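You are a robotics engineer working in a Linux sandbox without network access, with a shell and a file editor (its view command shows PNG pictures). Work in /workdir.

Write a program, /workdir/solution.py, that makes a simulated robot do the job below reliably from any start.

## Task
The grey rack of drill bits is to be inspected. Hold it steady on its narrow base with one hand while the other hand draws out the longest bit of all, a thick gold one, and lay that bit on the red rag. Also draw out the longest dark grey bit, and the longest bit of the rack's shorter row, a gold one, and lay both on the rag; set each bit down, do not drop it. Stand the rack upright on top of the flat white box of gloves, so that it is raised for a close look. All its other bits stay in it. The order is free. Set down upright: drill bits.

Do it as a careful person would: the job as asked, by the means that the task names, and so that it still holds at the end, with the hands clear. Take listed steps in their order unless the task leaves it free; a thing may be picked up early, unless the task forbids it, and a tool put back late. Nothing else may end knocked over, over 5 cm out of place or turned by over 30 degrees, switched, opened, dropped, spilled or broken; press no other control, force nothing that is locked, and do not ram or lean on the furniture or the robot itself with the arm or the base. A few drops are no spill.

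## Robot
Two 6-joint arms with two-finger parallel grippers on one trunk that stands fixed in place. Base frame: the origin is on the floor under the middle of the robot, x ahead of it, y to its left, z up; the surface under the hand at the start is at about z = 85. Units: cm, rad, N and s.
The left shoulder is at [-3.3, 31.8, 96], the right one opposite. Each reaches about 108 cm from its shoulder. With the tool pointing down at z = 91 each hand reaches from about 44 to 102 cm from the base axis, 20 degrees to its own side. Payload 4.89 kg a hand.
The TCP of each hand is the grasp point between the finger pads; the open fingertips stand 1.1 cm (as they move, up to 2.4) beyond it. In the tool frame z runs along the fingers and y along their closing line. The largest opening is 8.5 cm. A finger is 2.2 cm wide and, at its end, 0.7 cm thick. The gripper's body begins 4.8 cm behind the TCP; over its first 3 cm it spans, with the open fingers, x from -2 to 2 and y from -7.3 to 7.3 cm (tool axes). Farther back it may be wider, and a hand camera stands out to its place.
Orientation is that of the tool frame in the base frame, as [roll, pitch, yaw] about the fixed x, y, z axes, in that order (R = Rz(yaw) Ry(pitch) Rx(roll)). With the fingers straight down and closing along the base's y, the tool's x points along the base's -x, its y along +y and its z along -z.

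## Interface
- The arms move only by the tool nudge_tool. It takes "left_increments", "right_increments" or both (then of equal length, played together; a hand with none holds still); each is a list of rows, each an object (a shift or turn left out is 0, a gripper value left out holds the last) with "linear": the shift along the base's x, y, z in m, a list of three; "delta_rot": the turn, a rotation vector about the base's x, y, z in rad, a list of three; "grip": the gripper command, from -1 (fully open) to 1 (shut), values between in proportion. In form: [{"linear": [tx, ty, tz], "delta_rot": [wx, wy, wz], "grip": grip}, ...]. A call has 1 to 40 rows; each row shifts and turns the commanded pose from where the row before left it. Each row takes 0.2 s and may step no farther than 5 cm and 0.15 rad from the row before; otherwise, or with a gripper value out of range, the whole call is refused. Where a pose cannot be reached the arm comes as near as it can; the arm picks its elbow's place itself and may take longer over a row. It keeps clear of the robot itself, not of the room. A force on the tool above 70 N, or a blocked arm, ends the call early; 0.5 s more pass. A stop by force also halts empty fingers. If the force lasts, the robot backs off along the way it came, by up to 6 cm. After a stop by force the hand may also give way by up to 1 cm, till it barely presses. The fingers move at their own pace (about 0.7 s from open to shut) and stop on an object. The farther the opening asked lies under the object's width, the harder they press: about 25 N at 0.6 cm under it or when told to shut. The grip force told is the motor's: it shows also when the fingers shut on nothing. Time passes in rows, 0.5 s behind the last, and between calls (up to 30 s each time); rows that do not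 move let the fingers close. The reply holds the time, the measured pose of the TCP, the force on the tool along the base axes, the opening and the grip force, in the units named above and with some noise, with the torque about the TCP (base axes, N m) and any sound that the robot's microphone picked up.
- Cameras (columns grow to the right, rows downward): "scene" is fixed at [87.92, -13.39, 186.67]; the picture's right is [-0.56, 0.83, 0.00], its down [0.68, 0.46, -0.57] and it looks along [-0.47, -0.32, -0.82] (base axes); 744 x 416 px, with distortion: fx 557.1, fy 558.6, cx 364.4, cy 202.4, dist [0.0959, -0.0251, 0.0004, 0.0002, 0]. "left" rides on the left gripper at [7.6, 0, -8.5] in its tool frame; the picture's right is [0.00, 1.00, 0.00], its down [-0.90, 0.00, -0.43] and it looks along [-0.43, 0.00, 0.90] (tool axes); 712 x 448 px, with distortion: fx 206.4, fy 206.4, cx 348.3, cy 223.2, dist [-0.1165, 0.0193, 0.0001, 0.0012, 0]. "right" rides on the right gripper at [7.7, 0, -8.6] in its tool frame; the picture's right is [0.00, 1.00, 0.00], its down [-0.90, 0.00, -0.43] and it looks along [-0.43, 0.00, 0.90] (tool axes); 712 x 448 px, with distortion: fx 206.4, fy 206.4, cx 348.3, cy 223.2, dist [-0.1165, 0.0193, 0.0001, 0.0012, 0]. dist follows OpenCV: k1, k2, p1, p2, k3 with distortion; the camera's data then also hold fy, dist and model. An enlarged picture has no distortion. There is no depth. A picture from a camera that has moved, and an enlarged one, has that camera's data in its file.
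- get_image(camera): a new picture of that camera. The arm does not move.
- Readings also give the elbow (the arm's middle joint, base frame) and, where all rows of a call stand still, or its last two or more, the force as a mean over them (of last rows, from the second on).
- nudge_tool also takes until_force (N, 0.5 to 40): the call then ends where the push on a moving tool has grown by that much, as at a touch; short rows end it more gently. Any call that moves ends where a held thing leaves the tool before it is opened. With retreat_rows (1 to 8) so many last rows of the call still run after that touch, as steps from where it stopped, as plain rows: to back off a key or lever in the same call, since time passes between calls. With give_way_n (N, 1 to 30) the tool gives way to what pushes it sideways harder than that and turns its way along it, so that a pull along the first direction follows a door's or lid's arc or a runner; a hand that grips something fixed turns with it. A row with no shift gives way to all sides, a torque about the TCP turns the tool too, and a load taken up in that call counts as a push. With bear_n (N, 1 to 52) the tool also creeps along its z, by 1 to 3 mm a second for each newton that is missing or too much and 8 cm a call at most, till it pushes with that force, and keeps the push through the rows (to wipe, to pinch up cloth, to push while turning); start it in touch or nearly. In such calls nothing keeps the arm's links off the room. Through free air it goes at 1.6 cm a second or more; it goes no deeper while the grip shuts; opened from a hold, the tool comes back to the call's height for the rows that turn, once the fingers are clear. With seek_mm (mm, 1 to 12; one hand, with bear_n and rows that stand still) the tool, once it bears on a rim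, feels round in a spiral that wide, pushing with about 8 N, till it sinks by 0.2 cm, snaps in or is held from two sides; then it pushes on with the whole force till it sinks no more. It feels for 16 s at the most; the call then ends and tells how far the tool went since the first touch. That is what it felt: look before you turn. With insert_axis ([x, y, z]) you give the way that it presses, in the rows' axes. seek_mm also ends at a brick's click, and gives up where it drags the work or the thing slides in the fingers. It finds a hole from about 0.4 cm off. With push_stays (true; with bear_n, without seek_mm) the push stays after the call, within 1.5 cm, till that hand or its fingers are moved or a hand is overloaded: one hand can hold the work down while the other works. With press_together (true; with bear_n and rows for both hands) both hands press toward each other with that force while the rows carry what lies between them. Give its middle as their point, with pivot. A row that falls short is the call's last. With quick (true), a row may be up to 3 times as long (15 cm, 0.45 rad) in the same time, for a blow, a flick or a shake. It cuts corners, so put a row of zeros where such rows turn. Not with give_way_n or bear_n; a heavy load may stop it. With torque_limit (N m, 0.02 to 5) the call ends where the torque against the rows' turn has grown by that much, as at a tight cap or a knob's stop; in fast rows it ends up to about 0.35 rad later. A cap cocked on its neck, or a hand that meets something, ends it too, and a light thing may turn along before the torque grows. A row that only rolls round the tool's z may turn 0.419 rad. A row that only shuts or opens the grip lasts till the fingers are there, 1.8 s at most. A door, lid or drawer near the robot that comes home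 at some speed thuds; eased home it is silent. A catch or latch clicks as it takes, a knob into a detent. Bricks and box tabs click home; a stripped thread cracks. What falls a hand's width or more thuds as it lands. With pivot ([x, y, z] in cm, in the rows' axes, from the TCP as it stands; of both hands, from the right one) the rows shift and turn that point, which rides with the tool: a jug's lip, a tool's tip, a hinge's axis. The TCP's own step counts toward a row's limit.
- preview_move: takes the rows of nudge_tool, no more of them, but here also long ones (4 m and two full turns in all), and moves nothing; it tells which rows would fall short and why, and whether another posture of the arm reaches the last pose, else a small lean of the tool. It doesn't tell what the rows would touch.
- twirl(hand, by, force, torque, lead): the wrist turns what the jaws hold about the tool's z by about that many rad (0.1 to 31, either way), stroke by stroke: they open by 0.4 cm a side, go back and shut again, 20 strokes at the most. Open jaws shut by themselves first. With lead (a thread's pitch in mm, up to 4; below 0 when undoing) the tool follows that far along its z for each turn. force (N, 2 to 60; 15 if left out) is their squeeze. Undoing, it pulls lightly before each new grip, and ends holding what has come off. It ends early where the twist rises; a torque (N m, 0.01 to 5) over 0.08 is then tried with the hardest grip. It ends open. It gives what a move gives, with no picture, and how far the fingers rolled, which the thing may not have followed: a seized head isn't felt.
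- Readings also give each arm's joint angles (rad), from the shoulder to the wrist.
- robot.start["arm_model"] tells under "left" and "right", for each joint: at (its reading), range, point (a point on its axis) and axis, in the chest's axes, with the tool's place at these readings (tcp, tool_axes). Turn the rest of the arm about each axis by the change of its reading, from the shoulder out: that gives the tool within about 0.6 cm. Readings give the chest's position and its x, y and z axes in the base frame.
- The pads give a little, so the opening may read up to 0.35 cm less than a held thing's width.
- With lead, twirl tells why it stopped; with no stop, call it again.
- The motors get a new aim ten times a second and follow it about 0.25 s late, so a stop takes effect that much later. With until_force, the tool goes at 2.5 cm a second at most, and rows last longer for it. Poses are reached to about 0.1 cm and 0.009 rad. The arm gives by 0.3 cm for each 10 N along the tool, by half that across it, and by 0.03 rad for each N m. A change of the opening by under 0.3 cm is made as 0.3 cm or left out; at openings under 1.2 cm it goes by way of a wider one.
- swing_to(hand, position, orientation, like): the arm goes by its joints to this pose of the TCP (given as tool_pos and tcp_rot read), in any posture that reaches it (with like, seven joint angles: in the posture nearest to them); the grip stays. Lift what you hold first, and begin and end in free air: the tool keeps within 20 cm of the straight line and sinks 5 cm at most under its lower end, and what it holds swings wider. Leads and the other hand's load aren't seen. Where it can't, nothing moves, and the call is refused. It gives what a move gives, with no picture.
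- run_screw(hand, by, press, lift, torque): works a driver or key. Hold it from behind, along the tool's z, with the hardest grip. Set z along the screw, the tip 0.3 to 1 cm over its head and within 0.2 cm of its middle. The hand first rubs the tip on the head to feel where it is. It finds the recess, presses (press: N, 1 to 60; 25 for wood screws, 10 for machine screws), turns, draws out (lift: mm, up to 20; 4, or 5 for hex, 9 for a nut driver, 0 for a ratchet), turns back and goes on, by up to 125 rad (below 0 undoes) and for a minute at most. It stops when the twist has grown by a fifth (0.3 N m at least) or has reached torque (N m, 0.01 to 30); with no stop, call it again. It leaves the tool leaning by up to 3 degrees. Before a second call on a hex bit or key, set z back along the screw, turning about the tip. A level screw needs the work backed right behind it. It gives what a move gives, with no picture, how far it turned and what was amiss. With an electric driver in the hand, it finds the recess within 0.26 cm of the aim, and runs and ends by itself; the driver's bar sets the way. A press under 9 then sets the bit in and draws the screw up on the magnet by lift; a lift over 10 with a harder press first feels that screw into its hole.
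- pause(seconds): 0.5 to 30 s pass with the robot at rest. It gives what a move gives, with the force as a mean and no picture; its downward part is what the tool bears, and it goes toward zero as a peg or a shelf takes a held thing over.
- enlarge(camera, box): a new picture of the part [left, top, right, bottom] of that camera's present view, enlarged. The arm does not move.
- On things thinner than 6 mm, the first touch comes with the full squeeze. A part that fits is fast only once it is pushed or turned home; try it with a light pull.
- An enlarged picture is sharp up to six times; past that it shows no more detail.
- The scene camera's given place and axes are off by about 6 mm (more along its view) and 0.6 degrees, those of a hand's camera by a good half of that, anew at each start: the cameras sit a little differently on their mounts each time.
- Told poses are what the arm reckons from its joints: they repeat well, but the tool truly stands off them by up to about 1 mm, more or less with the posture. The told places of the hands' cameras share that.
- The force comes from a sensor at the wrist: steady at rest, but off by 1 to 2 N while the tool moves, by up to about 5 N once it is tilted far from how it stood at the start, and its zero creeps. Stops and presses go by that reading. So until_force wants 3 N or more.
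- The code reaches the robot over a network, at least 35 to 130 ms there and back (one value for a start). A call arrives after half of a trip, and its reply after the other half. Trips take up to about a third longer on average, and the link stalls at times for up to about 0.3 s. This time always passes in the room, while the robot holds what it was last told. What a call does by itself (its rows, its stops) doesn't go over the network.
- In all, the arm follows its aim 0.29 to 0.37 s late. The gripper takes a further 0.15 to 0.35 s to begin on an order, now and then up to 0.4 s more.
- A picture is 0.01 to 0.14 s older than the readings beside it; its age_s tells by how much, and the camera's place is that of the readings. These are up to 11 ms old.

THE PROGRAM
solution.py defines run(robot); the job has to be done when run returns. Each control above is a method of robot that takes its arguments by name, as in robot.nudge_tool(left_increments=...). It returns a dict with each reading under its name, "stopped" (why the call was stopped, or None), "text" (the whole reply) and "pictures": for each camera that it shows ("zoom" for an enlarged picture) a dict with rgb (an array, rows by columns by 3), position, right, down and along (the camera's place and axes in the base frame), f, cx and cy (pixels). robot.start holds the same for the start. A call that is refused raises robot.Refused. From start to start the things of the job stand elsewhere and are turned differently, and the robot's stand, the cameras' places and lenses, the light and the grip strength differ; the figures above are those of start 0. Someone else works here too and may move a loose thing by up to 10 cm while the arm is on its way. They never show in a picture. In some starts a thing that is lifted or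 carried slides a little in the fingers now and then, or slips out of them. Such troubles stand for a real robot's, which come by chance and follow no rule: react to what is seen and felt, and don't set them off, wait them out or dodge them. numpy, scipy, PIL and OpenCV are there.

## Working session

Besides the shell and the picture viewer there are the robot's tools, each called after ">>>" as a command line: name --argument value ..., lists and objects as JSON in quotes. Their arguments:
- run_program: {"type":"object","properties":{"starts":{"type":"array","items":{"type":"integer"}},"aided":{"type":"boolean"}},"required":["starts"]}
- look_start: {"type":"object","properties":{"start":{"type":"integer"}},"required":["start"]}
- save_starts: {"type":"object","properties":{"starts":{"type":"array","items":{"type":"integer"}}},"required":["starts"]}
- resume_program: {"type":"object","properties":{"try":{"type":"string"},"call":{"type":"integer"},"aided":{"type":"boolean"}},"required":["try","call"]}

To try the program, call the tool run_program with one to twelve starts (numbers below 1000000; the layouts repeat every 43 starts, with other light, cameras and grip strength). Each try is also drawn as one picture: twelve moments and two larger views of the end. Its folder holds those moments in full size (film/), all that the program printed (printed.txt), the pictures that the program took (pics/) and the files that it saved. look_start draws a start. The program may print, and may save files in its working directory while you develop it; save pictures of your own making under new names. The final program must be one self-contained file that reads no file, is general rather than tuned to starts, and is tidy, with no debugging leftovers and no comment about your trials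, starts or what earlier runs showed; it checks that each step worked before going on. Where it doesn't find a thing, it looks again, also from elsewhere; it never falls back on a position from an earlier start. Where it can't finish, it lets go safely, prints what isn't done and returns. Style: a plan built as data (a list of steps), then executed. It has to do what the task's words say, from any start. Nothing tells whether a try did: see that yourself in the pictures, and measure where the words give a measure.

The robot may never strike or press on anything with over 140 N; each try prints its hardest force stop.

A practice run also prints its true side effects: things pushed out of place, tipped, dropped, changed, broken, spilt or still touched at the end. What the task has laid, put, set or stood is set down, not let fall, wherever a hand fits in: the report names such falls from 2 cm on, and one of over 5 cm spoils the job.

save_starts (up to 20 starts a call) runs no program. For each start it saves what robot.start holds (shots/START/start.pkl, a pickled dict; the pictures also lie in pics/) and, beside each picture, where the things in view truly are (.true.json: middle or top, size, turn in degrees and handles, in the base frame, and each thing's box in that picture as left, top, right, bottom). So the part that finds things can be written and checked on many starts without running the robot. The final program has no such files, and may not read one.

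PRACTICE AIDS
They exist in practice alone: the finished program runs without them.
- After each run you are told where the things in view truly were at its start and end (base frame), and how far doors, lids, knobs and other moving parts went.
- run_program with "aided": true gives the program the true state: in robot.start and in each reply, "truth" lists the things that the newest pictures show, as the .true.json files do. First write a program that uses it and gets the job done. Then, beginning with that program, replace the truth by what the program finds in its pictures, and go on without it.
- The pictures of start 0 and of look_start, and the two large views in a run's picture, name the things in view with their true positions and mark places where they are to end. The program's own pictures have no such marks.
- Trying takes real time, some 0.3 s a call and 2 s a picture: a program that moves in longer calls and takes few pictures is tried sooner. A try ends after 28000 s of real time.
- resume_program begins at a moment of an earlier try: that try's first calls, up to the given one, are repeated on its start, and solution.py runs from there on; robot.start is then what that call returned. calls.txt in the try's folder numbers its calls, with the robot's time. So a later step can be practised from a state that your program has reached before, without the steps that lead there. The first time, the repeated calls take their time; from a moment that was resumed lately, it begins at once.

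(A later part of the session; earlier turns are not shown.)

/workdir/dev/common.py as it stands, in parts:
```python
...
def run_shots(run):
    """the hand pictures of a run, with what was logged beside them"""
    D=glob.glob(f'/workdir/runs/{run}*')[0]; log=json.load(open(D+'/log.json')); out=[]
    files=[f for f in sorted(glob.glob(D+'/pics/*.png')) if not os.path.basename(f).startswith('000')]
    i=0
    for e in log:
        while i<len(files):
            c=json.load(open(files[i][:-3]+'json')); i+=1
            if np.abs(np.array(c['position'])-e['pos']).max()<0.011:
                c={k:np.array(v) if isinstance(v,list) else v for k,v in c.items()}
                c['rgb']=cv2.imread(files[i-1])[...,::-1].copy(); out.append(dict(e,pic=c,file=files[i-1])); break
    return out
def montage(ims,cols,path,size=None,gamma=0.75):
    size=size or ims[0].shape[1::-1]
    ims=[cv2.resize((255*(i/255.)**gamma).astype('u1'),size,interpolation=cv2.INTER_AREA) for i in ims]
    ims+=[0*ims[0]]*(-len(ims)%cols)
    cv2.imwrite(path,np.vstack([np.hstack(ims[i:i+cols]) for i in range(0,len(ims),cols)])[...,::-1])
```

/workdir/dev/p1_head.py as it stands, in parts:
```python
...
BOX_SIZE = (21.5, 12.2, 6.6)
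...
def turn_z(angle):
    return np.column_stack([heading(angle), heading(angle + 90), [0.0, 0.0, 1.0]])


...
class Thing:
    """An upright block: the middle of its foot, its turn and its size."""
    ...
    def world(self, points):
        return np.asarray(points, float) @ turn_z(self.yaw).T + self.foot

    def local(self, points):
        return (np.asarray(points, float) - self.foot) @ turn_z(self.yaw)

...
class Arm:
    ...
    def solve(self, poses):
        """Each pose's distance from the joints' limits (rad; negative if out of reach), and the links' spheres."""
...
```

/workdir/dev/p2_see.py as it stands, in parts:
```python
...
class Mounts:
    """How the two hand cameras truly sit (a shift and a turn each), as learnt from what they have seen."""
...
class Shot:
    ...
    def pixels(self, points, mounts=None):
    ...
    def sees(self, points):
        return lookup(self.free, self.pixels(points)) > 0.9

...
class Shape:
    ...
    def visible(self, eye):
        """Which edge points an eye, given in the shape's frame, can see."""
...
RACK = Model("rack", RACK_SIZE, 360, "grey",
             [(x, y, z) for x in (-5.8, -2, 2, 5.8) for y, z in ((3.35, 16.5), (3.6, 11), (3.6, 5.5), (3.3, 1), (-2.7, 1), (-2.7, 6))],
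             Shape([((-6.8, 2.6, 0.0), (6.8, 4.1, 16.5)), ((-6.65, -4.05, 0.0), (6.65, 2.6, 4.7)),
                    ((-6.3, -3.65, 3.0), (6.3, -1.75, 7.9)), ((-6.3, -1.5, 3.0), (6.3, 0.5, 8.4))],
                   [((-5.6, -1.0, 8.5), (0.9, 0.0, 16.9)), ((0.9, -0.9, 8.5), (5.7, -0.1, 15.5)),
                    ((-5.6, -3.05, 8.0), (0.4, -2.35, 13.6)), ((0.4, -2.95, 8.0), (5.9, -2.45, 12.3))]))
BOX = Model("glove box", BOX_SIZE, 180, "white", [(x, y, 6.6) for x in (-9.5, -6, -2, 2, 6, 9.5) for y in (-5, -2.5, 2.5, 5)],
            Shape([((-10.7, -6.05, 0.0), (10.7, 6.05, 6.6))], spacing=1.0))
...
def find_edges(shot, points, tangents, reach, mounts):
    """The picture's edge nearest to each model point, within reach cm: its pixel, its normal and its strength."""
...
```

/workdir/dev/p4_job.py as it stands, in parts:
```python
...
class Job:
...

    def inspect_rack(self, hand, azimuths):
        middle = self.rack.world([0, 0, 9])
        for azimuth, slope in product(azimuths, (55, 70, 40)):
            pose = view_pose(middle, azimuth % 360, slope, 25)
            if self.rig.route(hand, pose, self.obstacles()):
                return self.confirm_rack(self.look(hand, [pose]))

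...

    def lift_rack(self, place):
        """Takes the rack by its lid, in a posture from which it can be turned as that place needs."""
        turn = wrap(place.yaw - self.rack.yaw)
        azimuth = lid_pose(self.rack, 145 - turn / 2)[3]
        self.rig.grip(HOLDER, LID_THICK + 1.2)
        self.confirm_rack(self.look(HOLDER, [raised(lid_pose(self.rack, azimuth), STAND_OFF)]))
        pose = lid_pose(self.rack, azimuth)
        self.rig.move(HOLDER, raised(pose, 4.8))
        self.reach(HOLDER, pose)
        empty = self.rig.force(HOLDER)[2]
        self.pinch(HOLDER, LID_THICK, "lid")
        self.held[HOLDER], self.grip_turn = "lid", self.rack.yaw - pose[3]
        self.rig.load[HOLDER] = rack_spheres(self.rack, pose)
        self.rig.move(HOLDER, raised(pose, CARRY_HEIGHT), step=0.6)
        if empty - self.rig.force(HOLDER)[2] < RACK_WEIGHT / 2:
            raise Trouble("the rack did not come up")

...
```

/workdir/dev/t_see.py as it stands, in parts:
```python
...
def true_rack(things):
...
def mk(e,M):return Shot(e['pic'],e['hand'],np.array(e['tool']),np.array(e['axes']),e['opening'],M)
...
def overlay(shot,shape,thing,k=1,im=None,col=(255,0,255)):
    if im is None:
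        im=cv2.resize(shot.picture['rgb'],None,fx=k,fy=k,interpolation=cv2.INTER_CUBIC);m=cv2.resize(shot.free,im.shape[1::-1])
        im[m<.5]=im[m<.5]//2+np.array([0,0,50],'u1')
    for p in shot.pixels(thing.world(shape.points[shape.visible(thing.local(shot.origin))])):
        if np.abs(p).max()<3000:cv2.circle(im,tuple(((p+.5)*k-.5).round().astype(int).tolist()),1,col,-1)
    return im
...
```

>>> run_program --starts '[2,3,4,6,7,8,9,10]' --aided true

```text
start 2: the program ran to its end; ended at 358 s after 173 calls; force stops 0; side effects: drill index is still touched; picture: runs/011_start2/film.png
truly, at the start (base frame, cm): drill index middle [58.3, -35.0, 93.2], turned -96.0 degrees; 10 mm drill bit middle [58.3, -30.0, 95.7], turned -12.0 degrees; shop rag middle [53.3, -14.2, 85.1], its own corners [[44.4, -6.0, 85.1], [45.0, -22.7, 85.2], [61.7, -22.2, 85.1], [61.1, -5.5, 85.2]], 100% lying open; 9.5 mm drill bit middle [58.2, -31.4, 95.5], turned 25.0 degrees; 6.8 mm drill bit middle [56.1, -29.6, 93.6], turned -96.0 degrees; box of nitrile gloves middle [51.3, -82.1, 88.3], turned 115.0 degrees; 7 mm drill bit middle [57.3, -40.3, 94.4], turned -76.0 degrees; 4 mm drill bit middle [55.0, -40.4, 92.4], turned -49.0 degrees; 4.2 mm drill bit middle [55.1, -39.6, 92.5], turned -86.0 degrees; 7.2 mm drill bit middle [57.4, -39.1, 94.5], turned -113.0 degrees; 4.5 mm drill bit middle [55.2, -38.7, 92.6], turned -123.0 degrees; 7.5 mm drill bit middle [57.5, -37.9, 94.6], turned -150.0 degrees; 4.8 mm drill bit middle [55.3, -37.8, 92.8], turned -160.0 degrees; 5 mm drill bit middle [55.4, -36.8, 92.8], turned 163.0 degrees; 8 mm drill bit middle [57.6, -36.7, 94.8], turned 173.0 degrees; 5.2 mm drill bit middle [55.5, -35.9, 92.9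], turned 126.0 degrees
truly, at the end (base frame, cm): drill index middle [52.4, -35.9, 94.9], turned -71.0 degrees; 10 mm drill bit middle [52.9, -14.9, 85.6], turned 137.0 degrees; shop rag middle [53.3, -14.2, 85.1], its own corners [[44.4, -6.0, 85.1], [45.0, -22.7, 85.2], [61.7, -22.2, 85.1], [61.1, -5.5, 85.2]], 100% lying open; 9.5 mm drill bit middle [55.5, -17.3, 85.5], turned 136.0 degrees; 6.8 mm drill bit middle [50.5, -12.4, 85.4], turned -43.0 degrees; box of nitrile gloves middle [51.3, -82.1, 88.3], turned 115.0 degrees; 8.7 mm drill bit middle [51.7, -35.2, 96.8], turned 124.0 degrees; 8.5 mm drill bit middle [52.2, -36.5, 96.7], turned 161.0 degrees; 9 mm drill bit middle [51.3, -34.0, 96.9], turned 87.0 degrees; 8 mm drill bit middle [52.6, -37.7, 96.5], turned -162.0 degrees; 7.5 mm drill bit middle [53.0, -38.9, 96.3], turned -125.0 degrees; 7.2 mm drill bit middle [53.4, -40.0, 96.1], turned -88.0 degrees; 5.8 mm drill bit middle [49.6, -36.0, 94.9], turned 77.0 degrees; 6 mm drill bit middle [49.3, -35.0, 95.0], turned 40.0 degrees; 5.5 mm drill bit middle [49.9, -36.9, 94.8], turned 114.0 degrees; 6.4 mm drill bit middle [48.9, -34.0, 95.2], turned 3.0 degrees
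truly, parts that move: receiver switch slides from 0 (shut) to 10 (open) mm: 0 at the start, 0 to 0 on the way, 0 at the end
Trouble with 'stand the rack on the glove box': the glove box is not to be seen
Trouble with 'stand the rack on the glove box': the glove box is not to be seen
Trouble with 'stand the rack on the glove box': the glove box is not to be seen
Trouble with 'stand the rack on the glove box': the glove box is not to be seen
Not done: stand the rack on the glove box; take the hands clear

start 3: the program ran to its end; ended at 344 s after 173 calls; force stops 0; side effects: drill index is still touched; picture: runs/011_start3/film.png
truly, at the start (base frame, cm): drill index middle [45.8, -43.1, 93.2], turned -121.0 degrees; 10 mm drill bit middle [48.0, -38.5, 95.7], turned -37.0 degrees; shop rag middle [43.3, -14.2, 85.1], its own corners [[34.4, -6.0, 85.1], [35.0, -22.7, 85.2], [51.7, -22.2, 85.1], [51.1, -5.5, 85.2]], 100% lying open; 9.5 mm drill bit middle [47.3, -39.8, 95.5], turned 0.0 degrees; 6.8 mm drill bit middle [46.2, -37.3, 93.6], turned -121.0 degrees; box of nitrile gloves middle [47.1, -81.4, 88.3], turned 79.0 degrees; 7 mm drill bit middle [42.7, -47.4, 94.4], turned -101.0 degrees; 7.2 mm drill bit middle [43.3, -46.4, 94.5], turned -138.0 degrees; 7.5 mm drill bit middle [43.9, -45.4, 94.6], turned -175.0 degrees; 8 mm drill bit middle [44.6, -44.3, 94.8], turned 148.0 degrees; 8.5 mm drill bit middle [45.2, -43.2, 95.1], turned 111.0 degrees; 8.7 mm drill bit middle [45.9, -42.1, 95.1], turned 74.0 degrees; 4 mm drill bit middle [40.6, -46.6, 92.4], turned -74.0 degrees; 4.2 mm drill bit middle [41.1, -45.9, 92.5], turned -111.0 degrees; 4.5 mm drill bit middle [41.5, -45.1, 92.6], turned -148.0 degrees; 9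 mm drill bit middle [46.6, -40.9, 95.3], turned 37.0 degrees
truly, at the end (base frame, cm): drill index middle [42.6, -35.8, 94.9], turned -69.0 degrees; 10 mm drill bit middle [43.1, -14.7, 85.6], turned 137.0 degrees; shop rag middle [43.3, -14.2, 85.1], its own corners [[34.4, -6.0, 85.1], [35.0, -22.7, 85.2], [51.7, -22.2, 85.1], [51.1, -5.5, 85.2]], 100% lying open; 9.5 mm drill bit middle [45.6, -16.9, 85.5], turned 136.0 degrees; 6.8 mm drill bit middle [40.6, -12.1, 85.4], turned -44.0 degrees; box of nitrile gloves middle [47.1, -81.4, 88.3], turned 79.0 degrees; 8.7 mm drill bit middle [41.9, -35.1, 96.8], turned 126.0 degrees; 8.5 mm drill bit middle [42.4, -36.4, 96.7], turned 163.0 degrees; 9 mm drill bit middle [41.4, -33.9, 96.9], turned 89.0 degrees; 8 mm drill bit middle [42.8, -37.6, 96.5], turned -160.0 degrees; 7.5 mm drill bit middle [43.3, -38.7, 96.2], turned -123.0 degrees; 7.2 mm drill bit middle [43.7, -39.8, 96.1], turned -86.0 degrees; 7 mm drill bit middle [44.1, -40.9, 96.0], turned -49.0 degrees; 5.8 mm drill bit middle [39.8, -35.9, 94.9], turned 79.0 degrees; 6 mm drill bit middle [39.4, -34.9, 95.0], turned 42.0 degrees; 5.5 mm drill bit middle [40.2, -36.8, 94.7], turned 116.0 degrees
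truly, parts that move: receiver switch slides from 0 (shut) to 10 (open) mm: 0 at the start, 0 to 0 on the way, 0 at the end
Trouble with 'stand the rack on the glove box': the glove box is not to be seen
Trouble with 'stand the rack on the glove box': the glove box is not to be seen
Trouble with 'stand the rack on the glove box': the glove box is not to be seen
Trouble with 'stand the rack on the glove box': the glove box is not to be seen
Not done: stand the rack on the glove box; take the hands clear

start 4: the program ran to its end; ended at 339 s after 174 calls; force stops 0; side effects: drill index is still touched; picture: runs/011_start4/film.png
truly, at the start (base frame, cm): drill index middle [46.6, -49.1, 93.2], turned -22.0 degrees; 10 mm drill bit middle [41.7, -47.7, 95.7], turned 62.0 degrees; shop rag middle [48.3, -19.2, 85.1], its own corners [[39.4, -11.0, 85.1], [40.0, -27.7, 85.2], [56.7, -27.2, 85.1], [56.1, -10.5, 85.2]], 100% lying open; 9.5 mm drill bit middle [43.0, -48.3, 95.5], turned 99.0 degrees; 6.8 mm drill bit middle [40.7, -49.7, 93.6], turned -22.0 degrees; box of nitrile gloves middle [48.5, -67.3, 88.3], turned 165.0 degrees; 8.7 mm drill bit middle [45.6, -49.3, 95.1], turned 173.0 degrees; 9 mm drill bit middle [44.3, -48.8, 95.3], turned 136.0 degrees; 8.5 mm drill bit middle [46.8, -49.8, 95.1], turned -150.0 degrees; 8 mm drill bit middle [48.0, -50.2, 94.8], turned -113.0 degrees; 7.5 mm drill bit middle [49.1, -50.7, 94.6], turned -76.0 degrees; 7.2 mm drill bit middle [50.2, -51.1, 94.5], turned -39.0 degrees; 7 mm drill bit middle [51.3, -51.6, 94.4], turned -2.0 degrees; 6.4 mm drill bit middle [42.8, -50.5, 93.5], turned 52.0 degrees; 5.8 mm drill bit middle [44.7, -51.3, 93.2], turned 126.0 degrees; 6 mm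 drill bit middle [43.8, -50.9, 93.3], turned 89.0 degrees
truly, at the end (base frame, cm): drill index middle [45.5, -40.6, 94.9], turned -61.0 degrees; 10 mm drill bit middle [48.6, -20.0, 85.6], turned 137.0 degrees; shop rag middle [48.3, -19.2, 85.1], its own corners [[39.4, -11.0, 85.1], [40.0, -27.7, 85.2], [56.7, -27.2, 85.1], [56.1, -10.5, 85.2]], 100% lying open; 9.5 mm drill bit middle [51.0, -22.2, 85.5], turned 137.0 degrees; 6.8 mm drill bit middle [46.1, -17.5, 85.4], turned -44.0 degrees; box of nitrile gloves middle [48.5, -67.3, 88.3], turned 165.0 degrees; 8.7 mm drill bit middle [44.7, -40.1, 96.8], turned 134.0 degrees; 8.5 mm drill bit middle [45.4, -41.2, 96.7], turned 171.0 degrees; 9 mm drill bit middle [44.1, -38.9, 96.9], turned 97.0 degrees; 8 mm drill bit middle [46.0, -42.4, 96.5], turned -152.0 degrees; 7.5 mm drill bit middle [46.6, -43.4, 96.2], turned -115.0 degrees; 5.8 mm drill bit middle [42.7, -41.1, 94.9], turned 87.0 degrees; 6 mm drill bit middle [42.2, -40.2, 95.0], turned 50.0 degrees; 5.5 mm drill bit middle [43.2, -42.0, 94.8], turned 124.0 degrees; 6.4 mm drill bit middle [41.7, -39.3, 95.2], turned 13.0 degrees; new battery lead middle [69.8, -56.8, 85.4]
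Trouble with 'stand the rack on the glove box': the glove box is not to be seen
Trouble with 'stand the rack on the glove box': the glove box is not to be seen
Trouble with 'stand the rack on the glove box': the glove box is not to be seen
Trouble with 'stand the rack on the glove box': the glove box is not to be seen
Not done: stand the rack on the glove box; take the hands clear

start 6: the program ran to its end; ended at 368 s after 173 calls; force stops 0; side effects: drill index is still touched; picture: runs/011_start6/film.png
truly, at the start (base frame, cm): drill index middle [56.6, -42.3, 93.2], turned -151.0 degrees; 10 mm drill bit middle [60.7, -39.4, 95.7], turned -67.0 degrees; shop rag middle [48.3, -19.2, 85.1], its own corners [[39.4, -11.0, 85.1], [40.0, -27.7, 85.2], [56.7, -27.2, 85.1], [56.1, -10.5, 85.2]], 100% lying open; 9.5 mm drill bit middle [59.5, -40.1, 95.5], turned -30.0 degrees; 6.8 mm drill bit middle [59.8, -37.4, 93.6], turned -151.0 degrees; box of nitrile gloves middle [43.4, -78.9, 88.3], turned -22.0 degrees; 7 mm drill bit middle [51.7, -44.4, 94.4], turned -131.0 degrees; 7.2 mm drill bit middle [52.7, -43.9, 94.5], turned -168.0 degrees; 4 mm drill bit middle [50.3, -42.7, 92.4], turned -104.0 degrees; 7.5 mm drill bit middle [53.8, -43.3, 94.6], turned 155.0 degrees; 4.2 mm drill bit middle [51.1, -42.3, 92.5], turned -141.0 degrees; 4.5 mm drill bit middle [51.8, -41.8, 92.6], turned -178.0 degrees; 8 mm drill bit middle [54.8, -42.7, 94.8], turned 118.0 degrees; 4.8 mm drill bit middle [52.6, -41.4, 92.8], turned 145.0 degrees; 8.5 mm drill bit middle [56.0, -42.1, 95.1], turned 81.0 degrees; 5 mm drill bit middle [53.5, -40.9, 92.8], turned 108.0 degrees
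truly, at the end (base frame, cm): drill index middle [47.4, -40.6, 95.0], turned -71.0 degrees; 10 mm drill bit middle [48.1, -19.5, 85.6], turned 136.0 degrees; shop rag middle [48.3, -19.3, 85.1], its own corners [[39.5, -10.9, 85.1], [40.0, -27.6, 85.2], [56.7, -27.3, 85.1], [56.2, -10.6, 85.2]], 100% lying open; 9.5 mm drill bit middle [50.6, -21.9, 85.5], turned 136.0 degrees; 6.8 mm drill bit middle [45.6, -17.1, 85.4], turned -44.0 degrees; box of nitrile gloves middle [43.4, -78.9, 88.3], turned -22.0 degrees; 8.7 mm drill bit middle [46.7, -39.9, 96.9], turned 124.0 degrees; 8.5 mm drill bit middle [47.1, -41.2, 96.8], turned 161.0 degrees; 9 mm drill bit middle [46.2, -38.7, 97.0], turned 87.0 degrees; 8 mm drill bit middle [47.5, -42.4, 96.6], turned -162.0 degrees; 7.5 mm drill bit middle [47.9, -43.6, 96.4], turned -125.0 degrees; 7.2 mm drill bit middle [48.3, -44.7, 96.2], turned -88.0 degrees; 5.8 mm drill bit middle [44.6, -40.7, 95.0], turned 77.0 degrees; 6 mm drill bit middle [44.2, -39.7, 95.1], turned 40.0 degrees; 5.5 mm drill bit middle [44.9, -41.6, 94.9], turned 114.0 degrees; 6.4 mm drill bit middle [43.9, -38.7, 95.3], turned 3.0 degrees
Trouble with 'stand the rack on the glove box': the glove box is not to be seen
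Trouble with 'stand the rack on the glove box': the glove box is not to be seen
Trouble with 'stand the rack on the glove box': the glove box is not to be seen
Trouble with 'stand the rack on the glove box': the glove box is not to be seen
Not done: stand the rack on the glove box; take the hands clear

start 7: the program ran to its end; ended at 352 s after 175 calls; force stops 0; side effects: drill index is still touched; picture: runs/011_start7/film.png
truly, at the start (base frame, cm): drill index middle [50.3, -40.5, 93.2], turned -152.0 degrees; 10 mm drill bit middle [54.5, -37.6, 95.7], turned -68.0 degrees; shop rag middle [48.3, -19.2, 85.1], its own corners [[39.4, -11.0, 85.1], [40.0, -27.7, 85.2], [56.7, -27.2, 85.1], [56.1, -10.5, 85.2]], 100% lying open; 9.5 mm drill bit middle [53.2, -38.3, 95.5], turned -31.0 degrees; 6.8 mm drill bit middle [53.6, -35.6, 93.6], turned -152.0 degrees; box of nitrile gloves middle [50.5, -88.6, 88.3], turned -29.0 degrees; 7 mm drill bit middle [45.4, -42.6, 94.4], turned -132.0 degrees; 7.2 mm drill bit middle [46.4, -42.0, 94.5], turned -169.0 degrees; 7.5 mm drill bit middle [47.5, -41.4, 94.6], turned 154.0 degrees; 8 mm drill bit middle [48.5, -40.9, 94.8], turned 117.0 degrees; 4 mm drill bit middle [44.0, -40.8, 92.4], turned -105.0 degrees; 8.5 mm drill bit middle [49.7, -40.3, 95.1], turned 80.0 degrees; 4.2 mm drill bit middle [44.8, -40.4, 92.5], turned -142.0 degrees; 4.5 mm drill bit middle [45.5, -40.0, 92.6], turned -179.0 degrees; 8.7 mm drill bit middle [50.8, -39.6, 95.1], turned 43.0 degrees; 4.8 mm drill bit middle [46.4, -39.5, 92.8], turned 144.0 degrees
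truly, at the end (base frame, cm): drill index middle [47.5, -40.7, 95.0], turned -69.0 degrees; 10 mm drill bit middle [47.9, -19.4, 85.6], turned 138.0 degrees; shop rag middle [48.3, -19.2, 85.1], its own corners [[39.4, -11.0, 85.1], [40.0, -27.7, 85.2], [56.7, -27.2, 85.1], [56.1, -10.5, 85.2]], 100% lying open; 9.5 mm drill bit middle [51.1, -22.0, 85.5], turned 132.0 degrees; 6.8 mm drill bit middle [46.6, -16.7, 85.4], turned -48.0 degrees; box of nitrile gloves middle [50.5, -88.6, 88.3], turned -29.0 degrees; 8.7 mm drill bit middle [46.8, -40.1, 96.9], turned 126.0 degrees; 8.5 mm drill bit middle [47.2, -41.3, 96.8], turned 163.0 degrees; 9 mm drill bit middle [46.3, -38.8, 97.0], turned 89.0 degrees; 8 mm drill bit middle [47.7, -42.5, 96.6], turned -160.0 degrees; 7.5 mm drill bit middle [48.1, -43.7, 96.4], turned -123.0 degrees; 5.8 mm drill bit middle [44.6, -40.9, 95.0], turned 79.0 degrees; 6 mm drill bit middle [44.3, -39.9, 95.1], turned 42.0 degrees; 5.5 mm drill bit middle [45.0, -41.8, 94.9], turned 116.0 degrees; 6.4 mm drill bit middle [43.9, -38.9, 95.3], turned 5.0 degrees; 5.2 mm drill bit middle [45.3, -42.7, 94.7], turned 153.0 degrees
truly, parts that move: receiver switch slides from 0 (shut) to 10 (open) mm: 0 at the start, 0 to 0 on the way, 0 at the end; tester button slides from 0 (shut) to 3 (open) mm: -0 at the start, -0 to -0 on the way, -0 at the end
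Trouble with 'stand the rack on the glove box': the glove box is not to be seen
Trouble with 'stand the rack on the glove box': the glove box is not to be seen
Trouble with 'stand the rack on the glove box': the glove box is not to be seen
Trouble with 'stand the rack on the glove box': the glove box is not to be seen
Not done: stand the rack on the glove box; take the hands clear

start 8: the program ran to its end; ended at 391 s after 190 calls; force stops 0; side effects: drill index is still touched; picture: runs/011_start8/film.png
truly, at the start (base frame, cm): drill index middle [53.2, -44.6, 93.2], turned -24.0 degrees; 10 mm drill bit middle [48.4, -43.1, 95.7], turned 60.0 degrees; shop rag middle [43.3, -19.2, 85.1], its own corners [[34.4, -11.0, 85.1], [35.0, -27.7, 85.2], [51.7, -27.2, 85.1], [51.1, -10.5, 85.2]], 100% lying open; 9.5 mm drill bit middle [49.7, -43.6, 95.5], turned 97.0 degrees; 6.8 mm drill bit middle [47.3, -45.0, 93.6], turned -24.0 degrees; box of nitrile gloves middle [38.9, -63.4, 88.3], turned 33.0 degrees; 9 mm drill bit middle [50.9, -44.2, 95.3], turned 134.0 degrees; 8.7 mm drill bit middle [52.2, -44.7, 95.1], turned 171.0 degrees; 6.4 mm drill bit middle [49.4, -45.9, 93.5], turned 50.0 degrees; 8.5 mm drill bit middle [53.4, -45.3, 95.1], turned -152.0 degrees; 6 mm drill bit middle [50.3, -46.3, 93.3], turned 87.0 degrees; 8 mm drill bit middle [54.6, -45.8, 94.8], turned -115.0 degrees; 5.8 mm drill bit middle [51.3, -46.7, 93.2], turned 124.0 degrees; 5.5 mm drill bit middle [52.2, -47.1, 93.1], turned 161.0 degrees; 7.5 mm drill bit middle [55.7, -46.3, 94.6], turned -78.0 degrees; 5.2 mm drill bit middle [53.1, -47.5, 92.9], turned -162.0 degrees
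truly, at the end (base frame, cm): drill index middle [43.2, -36.6, 94.9], turned -71.0 degrees; 10 mm drill bit middle [43.6, -19.1, 85.6], turned 137.0 degrees; shop rag middle [43.3, -19.2, 85.1], its own corners [[34.4, -11.0, 85.1], [35.0, -27.7, 85.2], [51.7, -27.2, 85.1], [51.1, -10.5, 85.2]], 100% lying open; 9.5 mm drill bit middle [45.9, -21.5, 85.5], turned 137.0 degrees; 6.8 mm drill bit middle [40.9, -16.7, 85.4], turned -44.0 degrees; box of nitrile gloves middle [38.9, -63.4, 88.3], turned 33.0 degrees; 8.7 mm drill bit middle [42.5, -35.9, 96.8], turned 124.0 degrees; 8.5 mm drill bit middle [42.9, -37.2, 96.7], turned 161.0 degrees; 9 mm drill bit middle [42.1, -34.6, 96.9], turned 87.0 degrees; 8 mm drill bit middle [43.3, -38.4, 96.5], turned -162.0 degrees; 7.5 mm drill bit middle [43.7, -39.5, 96.3], turned -125.0 degrees; 7.2 mm drill bit middle [44.1, -40.7, 96.1], turned -88.0 degrees; 7 mm drill bit middle [44.5, -41.8, 96.0], turned -51.0 degrees; 5.8 mm drill bit middle [40.4, -36.6, 94.9], turned 77.0 degrees; 6 mm drill bit middle [40.0, -35.6, 94.9], turned 40.0 degrees; 5.5 mm drill bit middle [40.7, -37.6, 94.7], turned 114.0 degrees
Trouble with 'hold the rack by its base': the right hand met something on its way in
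Trouble with 'stand the rack on the glove box': the glove box is not to be seen
Trouble with 'stand the rack on the glove box': the glove box is not to be seen
Trouble with 'stand the rack on the glove box': the glove box is not to be seen
Trouble with 'stand the rack on the glove box': the glove box is not to be seen
Not done: stand the rack on the glove box; take the hands clear

start 9: the program ran to its end; ended at 343 s after 174 calls; force stops 0; side effects: drill index is still touched; picture: runs/011_start9/film.png
truly, at the start (base frame, cm): drill index middle [44.1, -42.6, 93.2], turned 51.0 degrees; 10 mm drill bit middle [41.2, -46.8, 95.7], turned 135.0 degrees; shop rag middle [48.3, -19.2, 85.1], its own corners [[39.4, -11.0, 85.1], [40.0, -27.7, 85.2], [56.7, -27.2, 85.1], [56.1, -10.5, 85.2]], 100% lying open; 9.5 mm drill bit middle [42.1, -45.7, 95.5], turned 172.0 degrees; 6.8 mm drill bit middle [42.8, -48.3, 93.6], turned 51.0 degrees; box of nitrile gloves middle [44.8, -70.1, 88.3], turned -68.0 degrees; 9 mm drill bit middle [43.0, -44.6, 95.3], turned -151.0 degrees; 8.7 mm drill bit middle [43.9, -43.6, 95.1], turned -114.0 degrees; 6.4 mm drill bit middle [44.2, -46.6, 93.5], turned 125.0 degrees; 6 mm drill bit middle [44.9, -45.8, 93.3], turned 162.0 degrees; 8.5 mm drill bit middle [44.7, -42.5, 95.1], turned -77.0 degrees; 5.8 mm drill bit middle [45.6, -45.0, 93.2], turned -161.0 degrees; 8 mm drill bit middle [45.5, -41.6, 94.8], turned -40.0 degrees; 7.5 mm drill bit middle [46.3, -40.6, 94.6], turned -3.0 degrees; 7.2 mm drill bit middle [47.1, -39.7, 94.5], turned 34.0 degrees; 7 mm drill bit middle [47.8, -38.8, 94.4], turned 71.0 degrees
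truly, at the end (base frame, cm): drill index middle [45.5, -39.7, 95.0], turned -60.0 degrees; 10 mm drill bit middle [48.2, -19.5, 85.6], turned 136.0 degrees; shop rag middle [48.3, -19.2, 85.1], its own corners [[39.4, -11.0, 85.1], [40.0, -27.7, 85.2], [56.7, -27.2, 85.1], [56.1, -10.5, 85.2]], 100% lying open; 9.5 mm drill bit middle [50.6, -22.0, 85.5], turned 137.0 degrees; 6.8 mm drill bit middle [45.7, -17.3, 85.4], turned -44.0 degrees; box of nitrile gloves middle [44.8, -70.1, 88.3], turned -68.0 degrees; 8.7 mm drill bit middle [44.7, -39.2, 96.9], turned 135.0 degrees; 8.5 mm drill bit middle [45.3, -40.3, 96.8], turned 172.0 degrees; 9 mm drill bit middle [44.0, -38.0, 97.0], turned 98.0 degrees; 8 mm drill bit middle [46.0, -41.4, 96.6], turned -151.0 degrees; 7.5 mm drill bit middle [46.6, -42.5, 96.4], turned -114.0 degrees; 7.2 mm drill bit middle [47.2, -43.5, 96.2], turned -77.0 degrees; 7 mm drill bit middle [47.7, -44.6, 96.1], turned -40.0 degrees; 5.8 mm drill bit middle [42.7, -40.3, 95.0], turned 88.0 degrees; 6 mm drill bit middle [42.2, -39.4, 95.1], turned 51.0 degrees; 5.5 mm drill bit middle [43.2, -41.1, 94.9], turned 125.0 degrees
Trouble with 'stand the rack on the glove box': the glove box is not to be seen
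Trouble with 'stand the rack on the glove box': the glove box is not to be seen
Trouble with 'stand the rack on the glove box': the glove box is not to be seen
Trouble with 'stand the rack on the glove box': the glove box is not to be seen
Not done: stand the rack on the glove box; take the hands clear

start 10: the program ran to its end; ended at 232 s after 115 calls; force stops 0; side effects: none; picture: runs/011_start10/film.png
truly, at the start (base frame, cm): drill index middle [45.7, -38.2, 93.2], turned 158.0 degrees; 10 mm drill bit middle [50.6, -39.6, 95.7], turned -118.0 degrees; shop rag middle [48.3, -14.2, 85.1], its own corners [[39.4, -6.0, 85.1], [40.0, -22.7, 85.2], [56.7, -22.2, 85.1], [56.1, -5.5, 85.2]], 100% lying open; 9.5 mm drill bit middle [49.3, -39.0, 95.5], turned -81.0 degrees; 6.8 mm drill bit middle [51.6, -37.6, 93.6], turned 158.0 degrees; box of nitrile gloves middle [43.5, -65.1, 88.3], turned 154.0 degrees; 7 mm drill bit middle [41.0, -35.8, 94.4], turned 178.0 degrees; 7.2 mm drill bit middle [42.0, -36.2, 94.5], turned 141.0 degrees; 7.5 mm drill bit middle [43.2, -36.6, 94.6], turned 104.0 degrees; 8 mm drill bit middle [44.3, -37.1, 94.8], turned 67.0 degrees; 8.5 mm drill bit middle [45.5, -37.6, 95.1], turned 30.0 degrees; 8.7 mm drill bit middle [46.7, -38.0, 95.1], turned -7.0 degrees; 4 mm drill bit middle [41.4, -33.6, 92.4], turned -155.0 degrees; 4.2 mm drill bit middle [42.2, -33.9, 92.5], turned 168.0 degrees; 4.5 mm drill bit middle [43.1, -34.2, 92.6], turned 131.0 degrees; 9 mm drill bit middle [48.0, -38.5, 95.3], turned -44.0 degrees
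truly, at the end (base frame, cm): drill index middle [43.5, -65.0, 99.8], turned -26.0 degrees; 10 mm drill bit middle [48.5, -14.6, 85.6], turned 136.0 degrees; shop rag middle [48.3, -14.2, 85.1], its own corners [[39.4, -6.0, 85.1], [40.0, -22.7, 85.2], [56.7, -22.2, 85.1], [56.1, -5.5, 85.2]], 100% lying open; 9.5 mm drill bit middle [50.9, -16.9, 85.5], turned 136.0 degrees; 6.8 mm drill bit middle [46.0, -12.2, 85.4], turned -45.0 degrees; box of nitrile gloves middle [43.5, -65.1, 88.3], turned 154.0 degrees; 9 mm drill bit middle [41.3, -64.4, 101.8], turned 132.0 degrees; 8.7 mm drill bit middle [42.6, -65.0, 101.7], turned 169.0 degrees; 8.5 mm drill bit middle [43.7, -65.6, 101.6], turned -154.0 degrees; 8 mm drill bit middle [44.9, -66.2, 101.4], turned -118.0 degrees; 7.5 mm drill bit middle [46.0, -66.7, 101.2], turned -80.0 degrees; 7.2 mm drill bit middle [47.0, -67.3, 101.0], turned -44.0 degrees; 7 mm drill bit middle [48.1, -67.8, 101.0], turned -7.0 degrees; 6.4 mm drill bit middle [39.7, -66.0, 100.0], turned 47.0 degrees; 6 mm drill bit middle [40.6, -66.5, 99.8], turned 85.0 degrees; 5.8 mm drill bit middle [41.6, -67.0, 99.7], turned 122.0 degrees
Done.
```

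```bash
cd /workdir/dev; for s in 2 4 9; do grep -E 'search glove|watch |!!' ../runs/011_start$s/log.txt | cut -c1-150 | head -7; done; grep -B6 -A3 'changed by as' ../runs/011_start8/log.txt | grep -A3 -B6 'reach/hold' | cut -c1-190 | head -20; ./r <<'E'
from t_see import *
ims=[]
for s in (2,4,9):
    S=[e for e in run_shots(f'011_start{s}') if e['tag']=='watch_box'][:2]
    for e in S:
        sh=mk(e,Mounts());b=[t for t in e['truth'] if 'gloves' in t['name']]
        ims.append(overlay(sh,BOX.shape,Thing(*b[0]['centre'][:2],85,b[0]['yaw'],BOX_SIZE)) if b else sh.picture['rgb'])
montage(ims[::2]+ims[1::2],3,'out/z.png',size=(640,403))
E
```

```text
4.7   search glove box [ 51.02 -81.98 115.07] 0.72 cpu 1.9
194.7   search glove box [ 51.32 -82.06 115.38] 0.97 cpu 0.3
212.2   search glove box [ 51.05 -81.91 113.21] 0.36 cpu 1.7
212.2 !! watch_box the glove box is not to be seen
212.2   watch None [0.8 0. ] [ 51.32 -82.06 115.38]
232.0   search glove box [ 51.13 -82.14 114.98] 0.63 cpu 1.8
243.9   search glove box [ 51.3  -82.03 115.36] 0.94 cpu 0.3
4.0   search glove box [ 48.44 -67.86 165.18] 0.64 cpu 2.0
187.0   search glove box [ 48.38 -67.38 165.3 ] 1.0 cpu 0.4
202.7   search glove box [ 34.1  -56.85 179.65] 0.12 cpu 1.8
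202.7 !! watch_box the glove box is not to be seen
202.7   watch None [0.15 0.11] [ 48.38 -67.38 165.3 ]
221.0   search glove box [ 48.38 -67.54 164.72] 0.48 cpu 1.7
233.2   search glove box [ 48.38 -67.33 165.25] 1.0 cpu 0.4
4.2   search glove box [ 43.8  -70.82 111.29] 0.52 cpu 2.0
186.7   search glove box [ 44.76 -70.33 111.7 ] 0.7 cpu 0.9
202.8   search glove box [ 33.34 -39.01  89.56] 0.21 cpu 1.8
202.8 !! watch_box the glove box is not to be seen
202.8   watch None [0.23 0.05] [ 44.76 -70.33 111.7 ]
221.1   search glove box [ 44.68 -70.46 110.75] 0.45 cpu 1.8
234.1   search glove box [ 44.78 -70.24 111.74] 0.68 cpu 0.9
42.2   r leave/stand_rack 1 [ 47.04 -34.94 100.91 109.78  90.11] F [0.7, 0.0, -0.6] T [0.0, 0.1, 0.0] 2.75 
44.5   r leave/stand_rack 8 [ 46.98 -34.96 107.22 109.78  89.89] F [0.6, -0.2, -1.0] T [0.03, 0.07, 0.0] 2.75 
--
54.9 pic 5 right hold_base
54.9   CONF hold_base [ 0.05  0.03 -0.05] sup [0.85 0.64] mount [ 0.44 -0.02 -0.15 -0.04  0.04 -0.23]
56.2   r hold_base 2 [ 47.22 -45.03  94.52 109.82  33.11] F [1.3, -3.4, -2.8] T [0.49, 0.28, 0.04] 8.52 
60.0   r reach/hold_base 15 [ 45.76 -41.13  91.83 109.82  33.11] F [1.8, -3.2, -3.0] T [0.5, 0.34, 0.1] 8.52 
62.0   r pinch/hold_base 1 [ 45.75 -41.14  91.83 109.91  33.11] F [1.5, -3.7, -1.7] T [0.78, 0.18, 0.29] 7.75 
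63.7   r hold_base 1 [ 45.75 -41.14  91.84 109.91  33.11] F [1.5, -3.1, -2.5] T [0.46, 0.29, 0.07] 8.52 
65.4   r reach/hold_base 12 [ 45.77 -41.13  91.02 109.92  33.16] F [1.6, -3.0, -2.9] T [0.47, 0.31, 0.07] 8.52 stopped in row 6 (right hand): the force on the tool changed by as much as was 
66.6   force right [ 1.4 -2.9 -2.7] [0.45, 0.29, 0.06] 8.52
67.5   r leave/recover 1 [ 45.75 -41.11  91.   109.86  33.11] F [1.5, -3.1, -2.8] T [0.49, 0.3, 0.06] 8.52 
69.9   r leave/recover 8 [ 47.57 -46.24  94.52 109.86  33.11] F [1.5, -3.0, -2.8] T [0.46, 0.31, 0.07] 8.52 
```

View /workdir/dev/out/z.png

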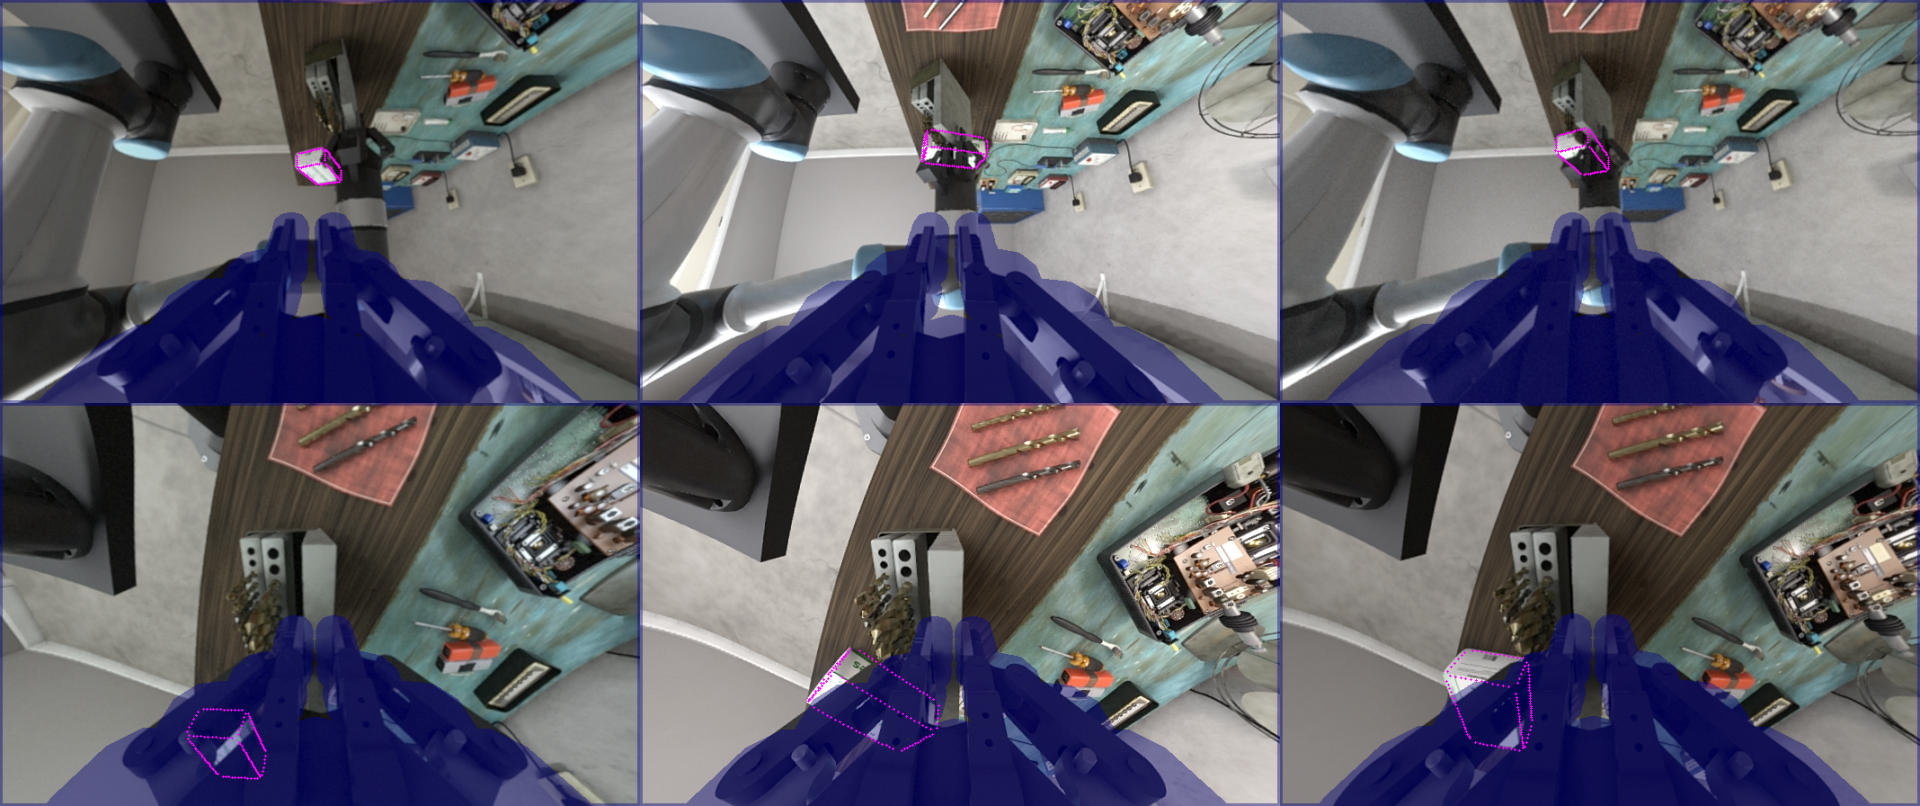

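```bash
cd /workdir/dev; cat > t_cal.py <<'E'
from t_see import *
runs=[os.path.basename(p) for p in sorted(glob.glob('/workdir/runs/01[01]_*'))]
data=[]
for r in runs:
    M=Mounts();S=[]
    for e in run_shots(r+'/')if 0 else run_shots(r):
        if e['tag'] in('inspect_rack','lift_rack','stand_rack','hold_base','draw') and len(S)<10:
            t=true_rack(e['truth'])
            if t:
                sh=mk(e,M);sh.tone=None;S.append((sh,replace(t,z=round(t.z,1)),e['tag']))
    data.append((M,S))
sh0=RACK.shape;nb=4;B0=sh0.solids[:nb].copy();U=(sh0.points-B0[sh0.owners,0])/(B0[sh0.owners,1]-B0[sh0.owners,0])
key=[(o,int(np.argmax(t)),tuple(np.round(u[t==0]).astype(int).tolist())) for o,t,u in zip(sh0.owners.tolist(),sh0.tangents,U)]
B=B0.copy()
def pts(B):return B[sh0.owners,0]+U*(B[sh0.owners,1]-B[sh0.owners,0])
for it,reach in enumerate((.8,.5,.35,.25,.2,.2,.2,.2)):
    n=24+12*len(data);H=np.zeros((n,n));g=np.zeros(n);stat={}
    for i,(M,S) in enumerate(data):
        for sh,t,tag in S:
            P=pts(B);keep=np.flatnonzero(sh0.visible(t.local(sh.origin))&sh.sees(t.world(P)))
            f,nr,w=find_edges(sh,t.world(P[keep]),sh0.tangents[keep]@turn_z(t.yaw).T,reach,M.values)
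            sc=max(sh.picture['f']*.06/np.linalg.norm(t.foot-sh.origin),.8)
            def res(B,m):return ((sh.pixels(t.world(pts(B)[keep]),m)-f)*nr).sum(1)/sc
            r=res(B,M.values);J=np.zeros((len(r),n))
            for k in range(24):J[:,k]=(res(B+.01*np.eye(24)[k].reshape(4,2,3),M.values)-r)/.01
            for k in range(12):J[:,24+12*i+k]=(res(B,M.values+1e-4*np.eye(12)[k])-r)/1e-4
            W=(w*.3)**2/(1+r*r/2);H+=J.T@(W[:,None]*J);g+=J.T@(W*r)
            for k,a,b in zip(keep,r,w):stat.setdefault(key[k],[]).append((abs(a)<1.5)*b)
        s=slice(24+12*i,36+12*i);Pm=np.linalg.inv(Mounts().doubt);H[s,s]+=Pm;g[s]+=Pm@M.values
    lam=1e6 if it<3 else 25
    H[:24,:24]+=lam*np.eye(24);g[:24]+=lam*(B-B0).ravel()
    d=-np.linalg.solve(H,g);B+=d[:24].reshape(4,2,3)
    for i,(M,S) in enumerate(data):M.values=M.values+d[24+12*i:36+12*i]
print(B.reshape(4,6));print(np.sqrt(np.diag(np.linalg.inv(H)))[:24].reshape(4,6))
V=np.array([M.values for M,S in data]).reshape(-1,6)*[1,1,1,57.3,57.3,57.3];print('mounts mean',V.mean(0),'sd',V.std(0))
print([(k,len(v),round(float(np.mean(v)),2)) for k,v in sorted(stat.items()) if len(v)>60 and np.mean(v)<.55])
E
sed -i "s#D=glob.glob(f'/workdir/runs/{run}\*')\[0\]#D=sorted(glob.glob(f'/workdir/runs/{run}*'))[0]#" common.py; timeout 570 python3 t_cal.py
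```

```text
[[-6.74  2.52  0.07  6.69  4.07 16.37]
 [-6.62 -3.93 -0.05  6.6   2.88  4.55]
 [-6.25 -3.66  3.    6.27 -1.53  7.6 ]
 [-6.28 -1.44  3.    6.34  0.5   8.39]]
[[0.01 0.01 0.05 0.02 0.01 0.02]
 [0.02 0.02 0.03 0.03 0.03 0.02]
 [0.02 0.02 0.2  0.03 0.02 0.03]
 [0.02 0.02 0.2  0.04 0.01 0.03]]
mounts mean [ 0.16 -0.05  0.08 -0.07 -0.02 -0.02] sd [0.23 0.19 0.37 0.16 0.16 0.17]
[((1, 0, (0, 0)), 380, 0.41), ((1, 0, (0, 1)), 551, 0.45), ((1, 0, (1, 1)), 674, 0.14), ((1, 1, (1, 0)), 189, 0.45), ((1, 2, (0, 1)), 191, 0.09), ((1, 2, (1, 0)), 198, 0.35), ((1, 2, (1, 1)), 114, 0.27), ((2, 0, (1, 1)), 584, 0.52), ((2, 1, (0, 1)), 165, 0.3), ((2, 2, (1, 1)), 105, 0.4), ((3, 1, (0, 1)), 154, 0.5), ((3, 1, (1, 1)), 65, 0.38)]
```

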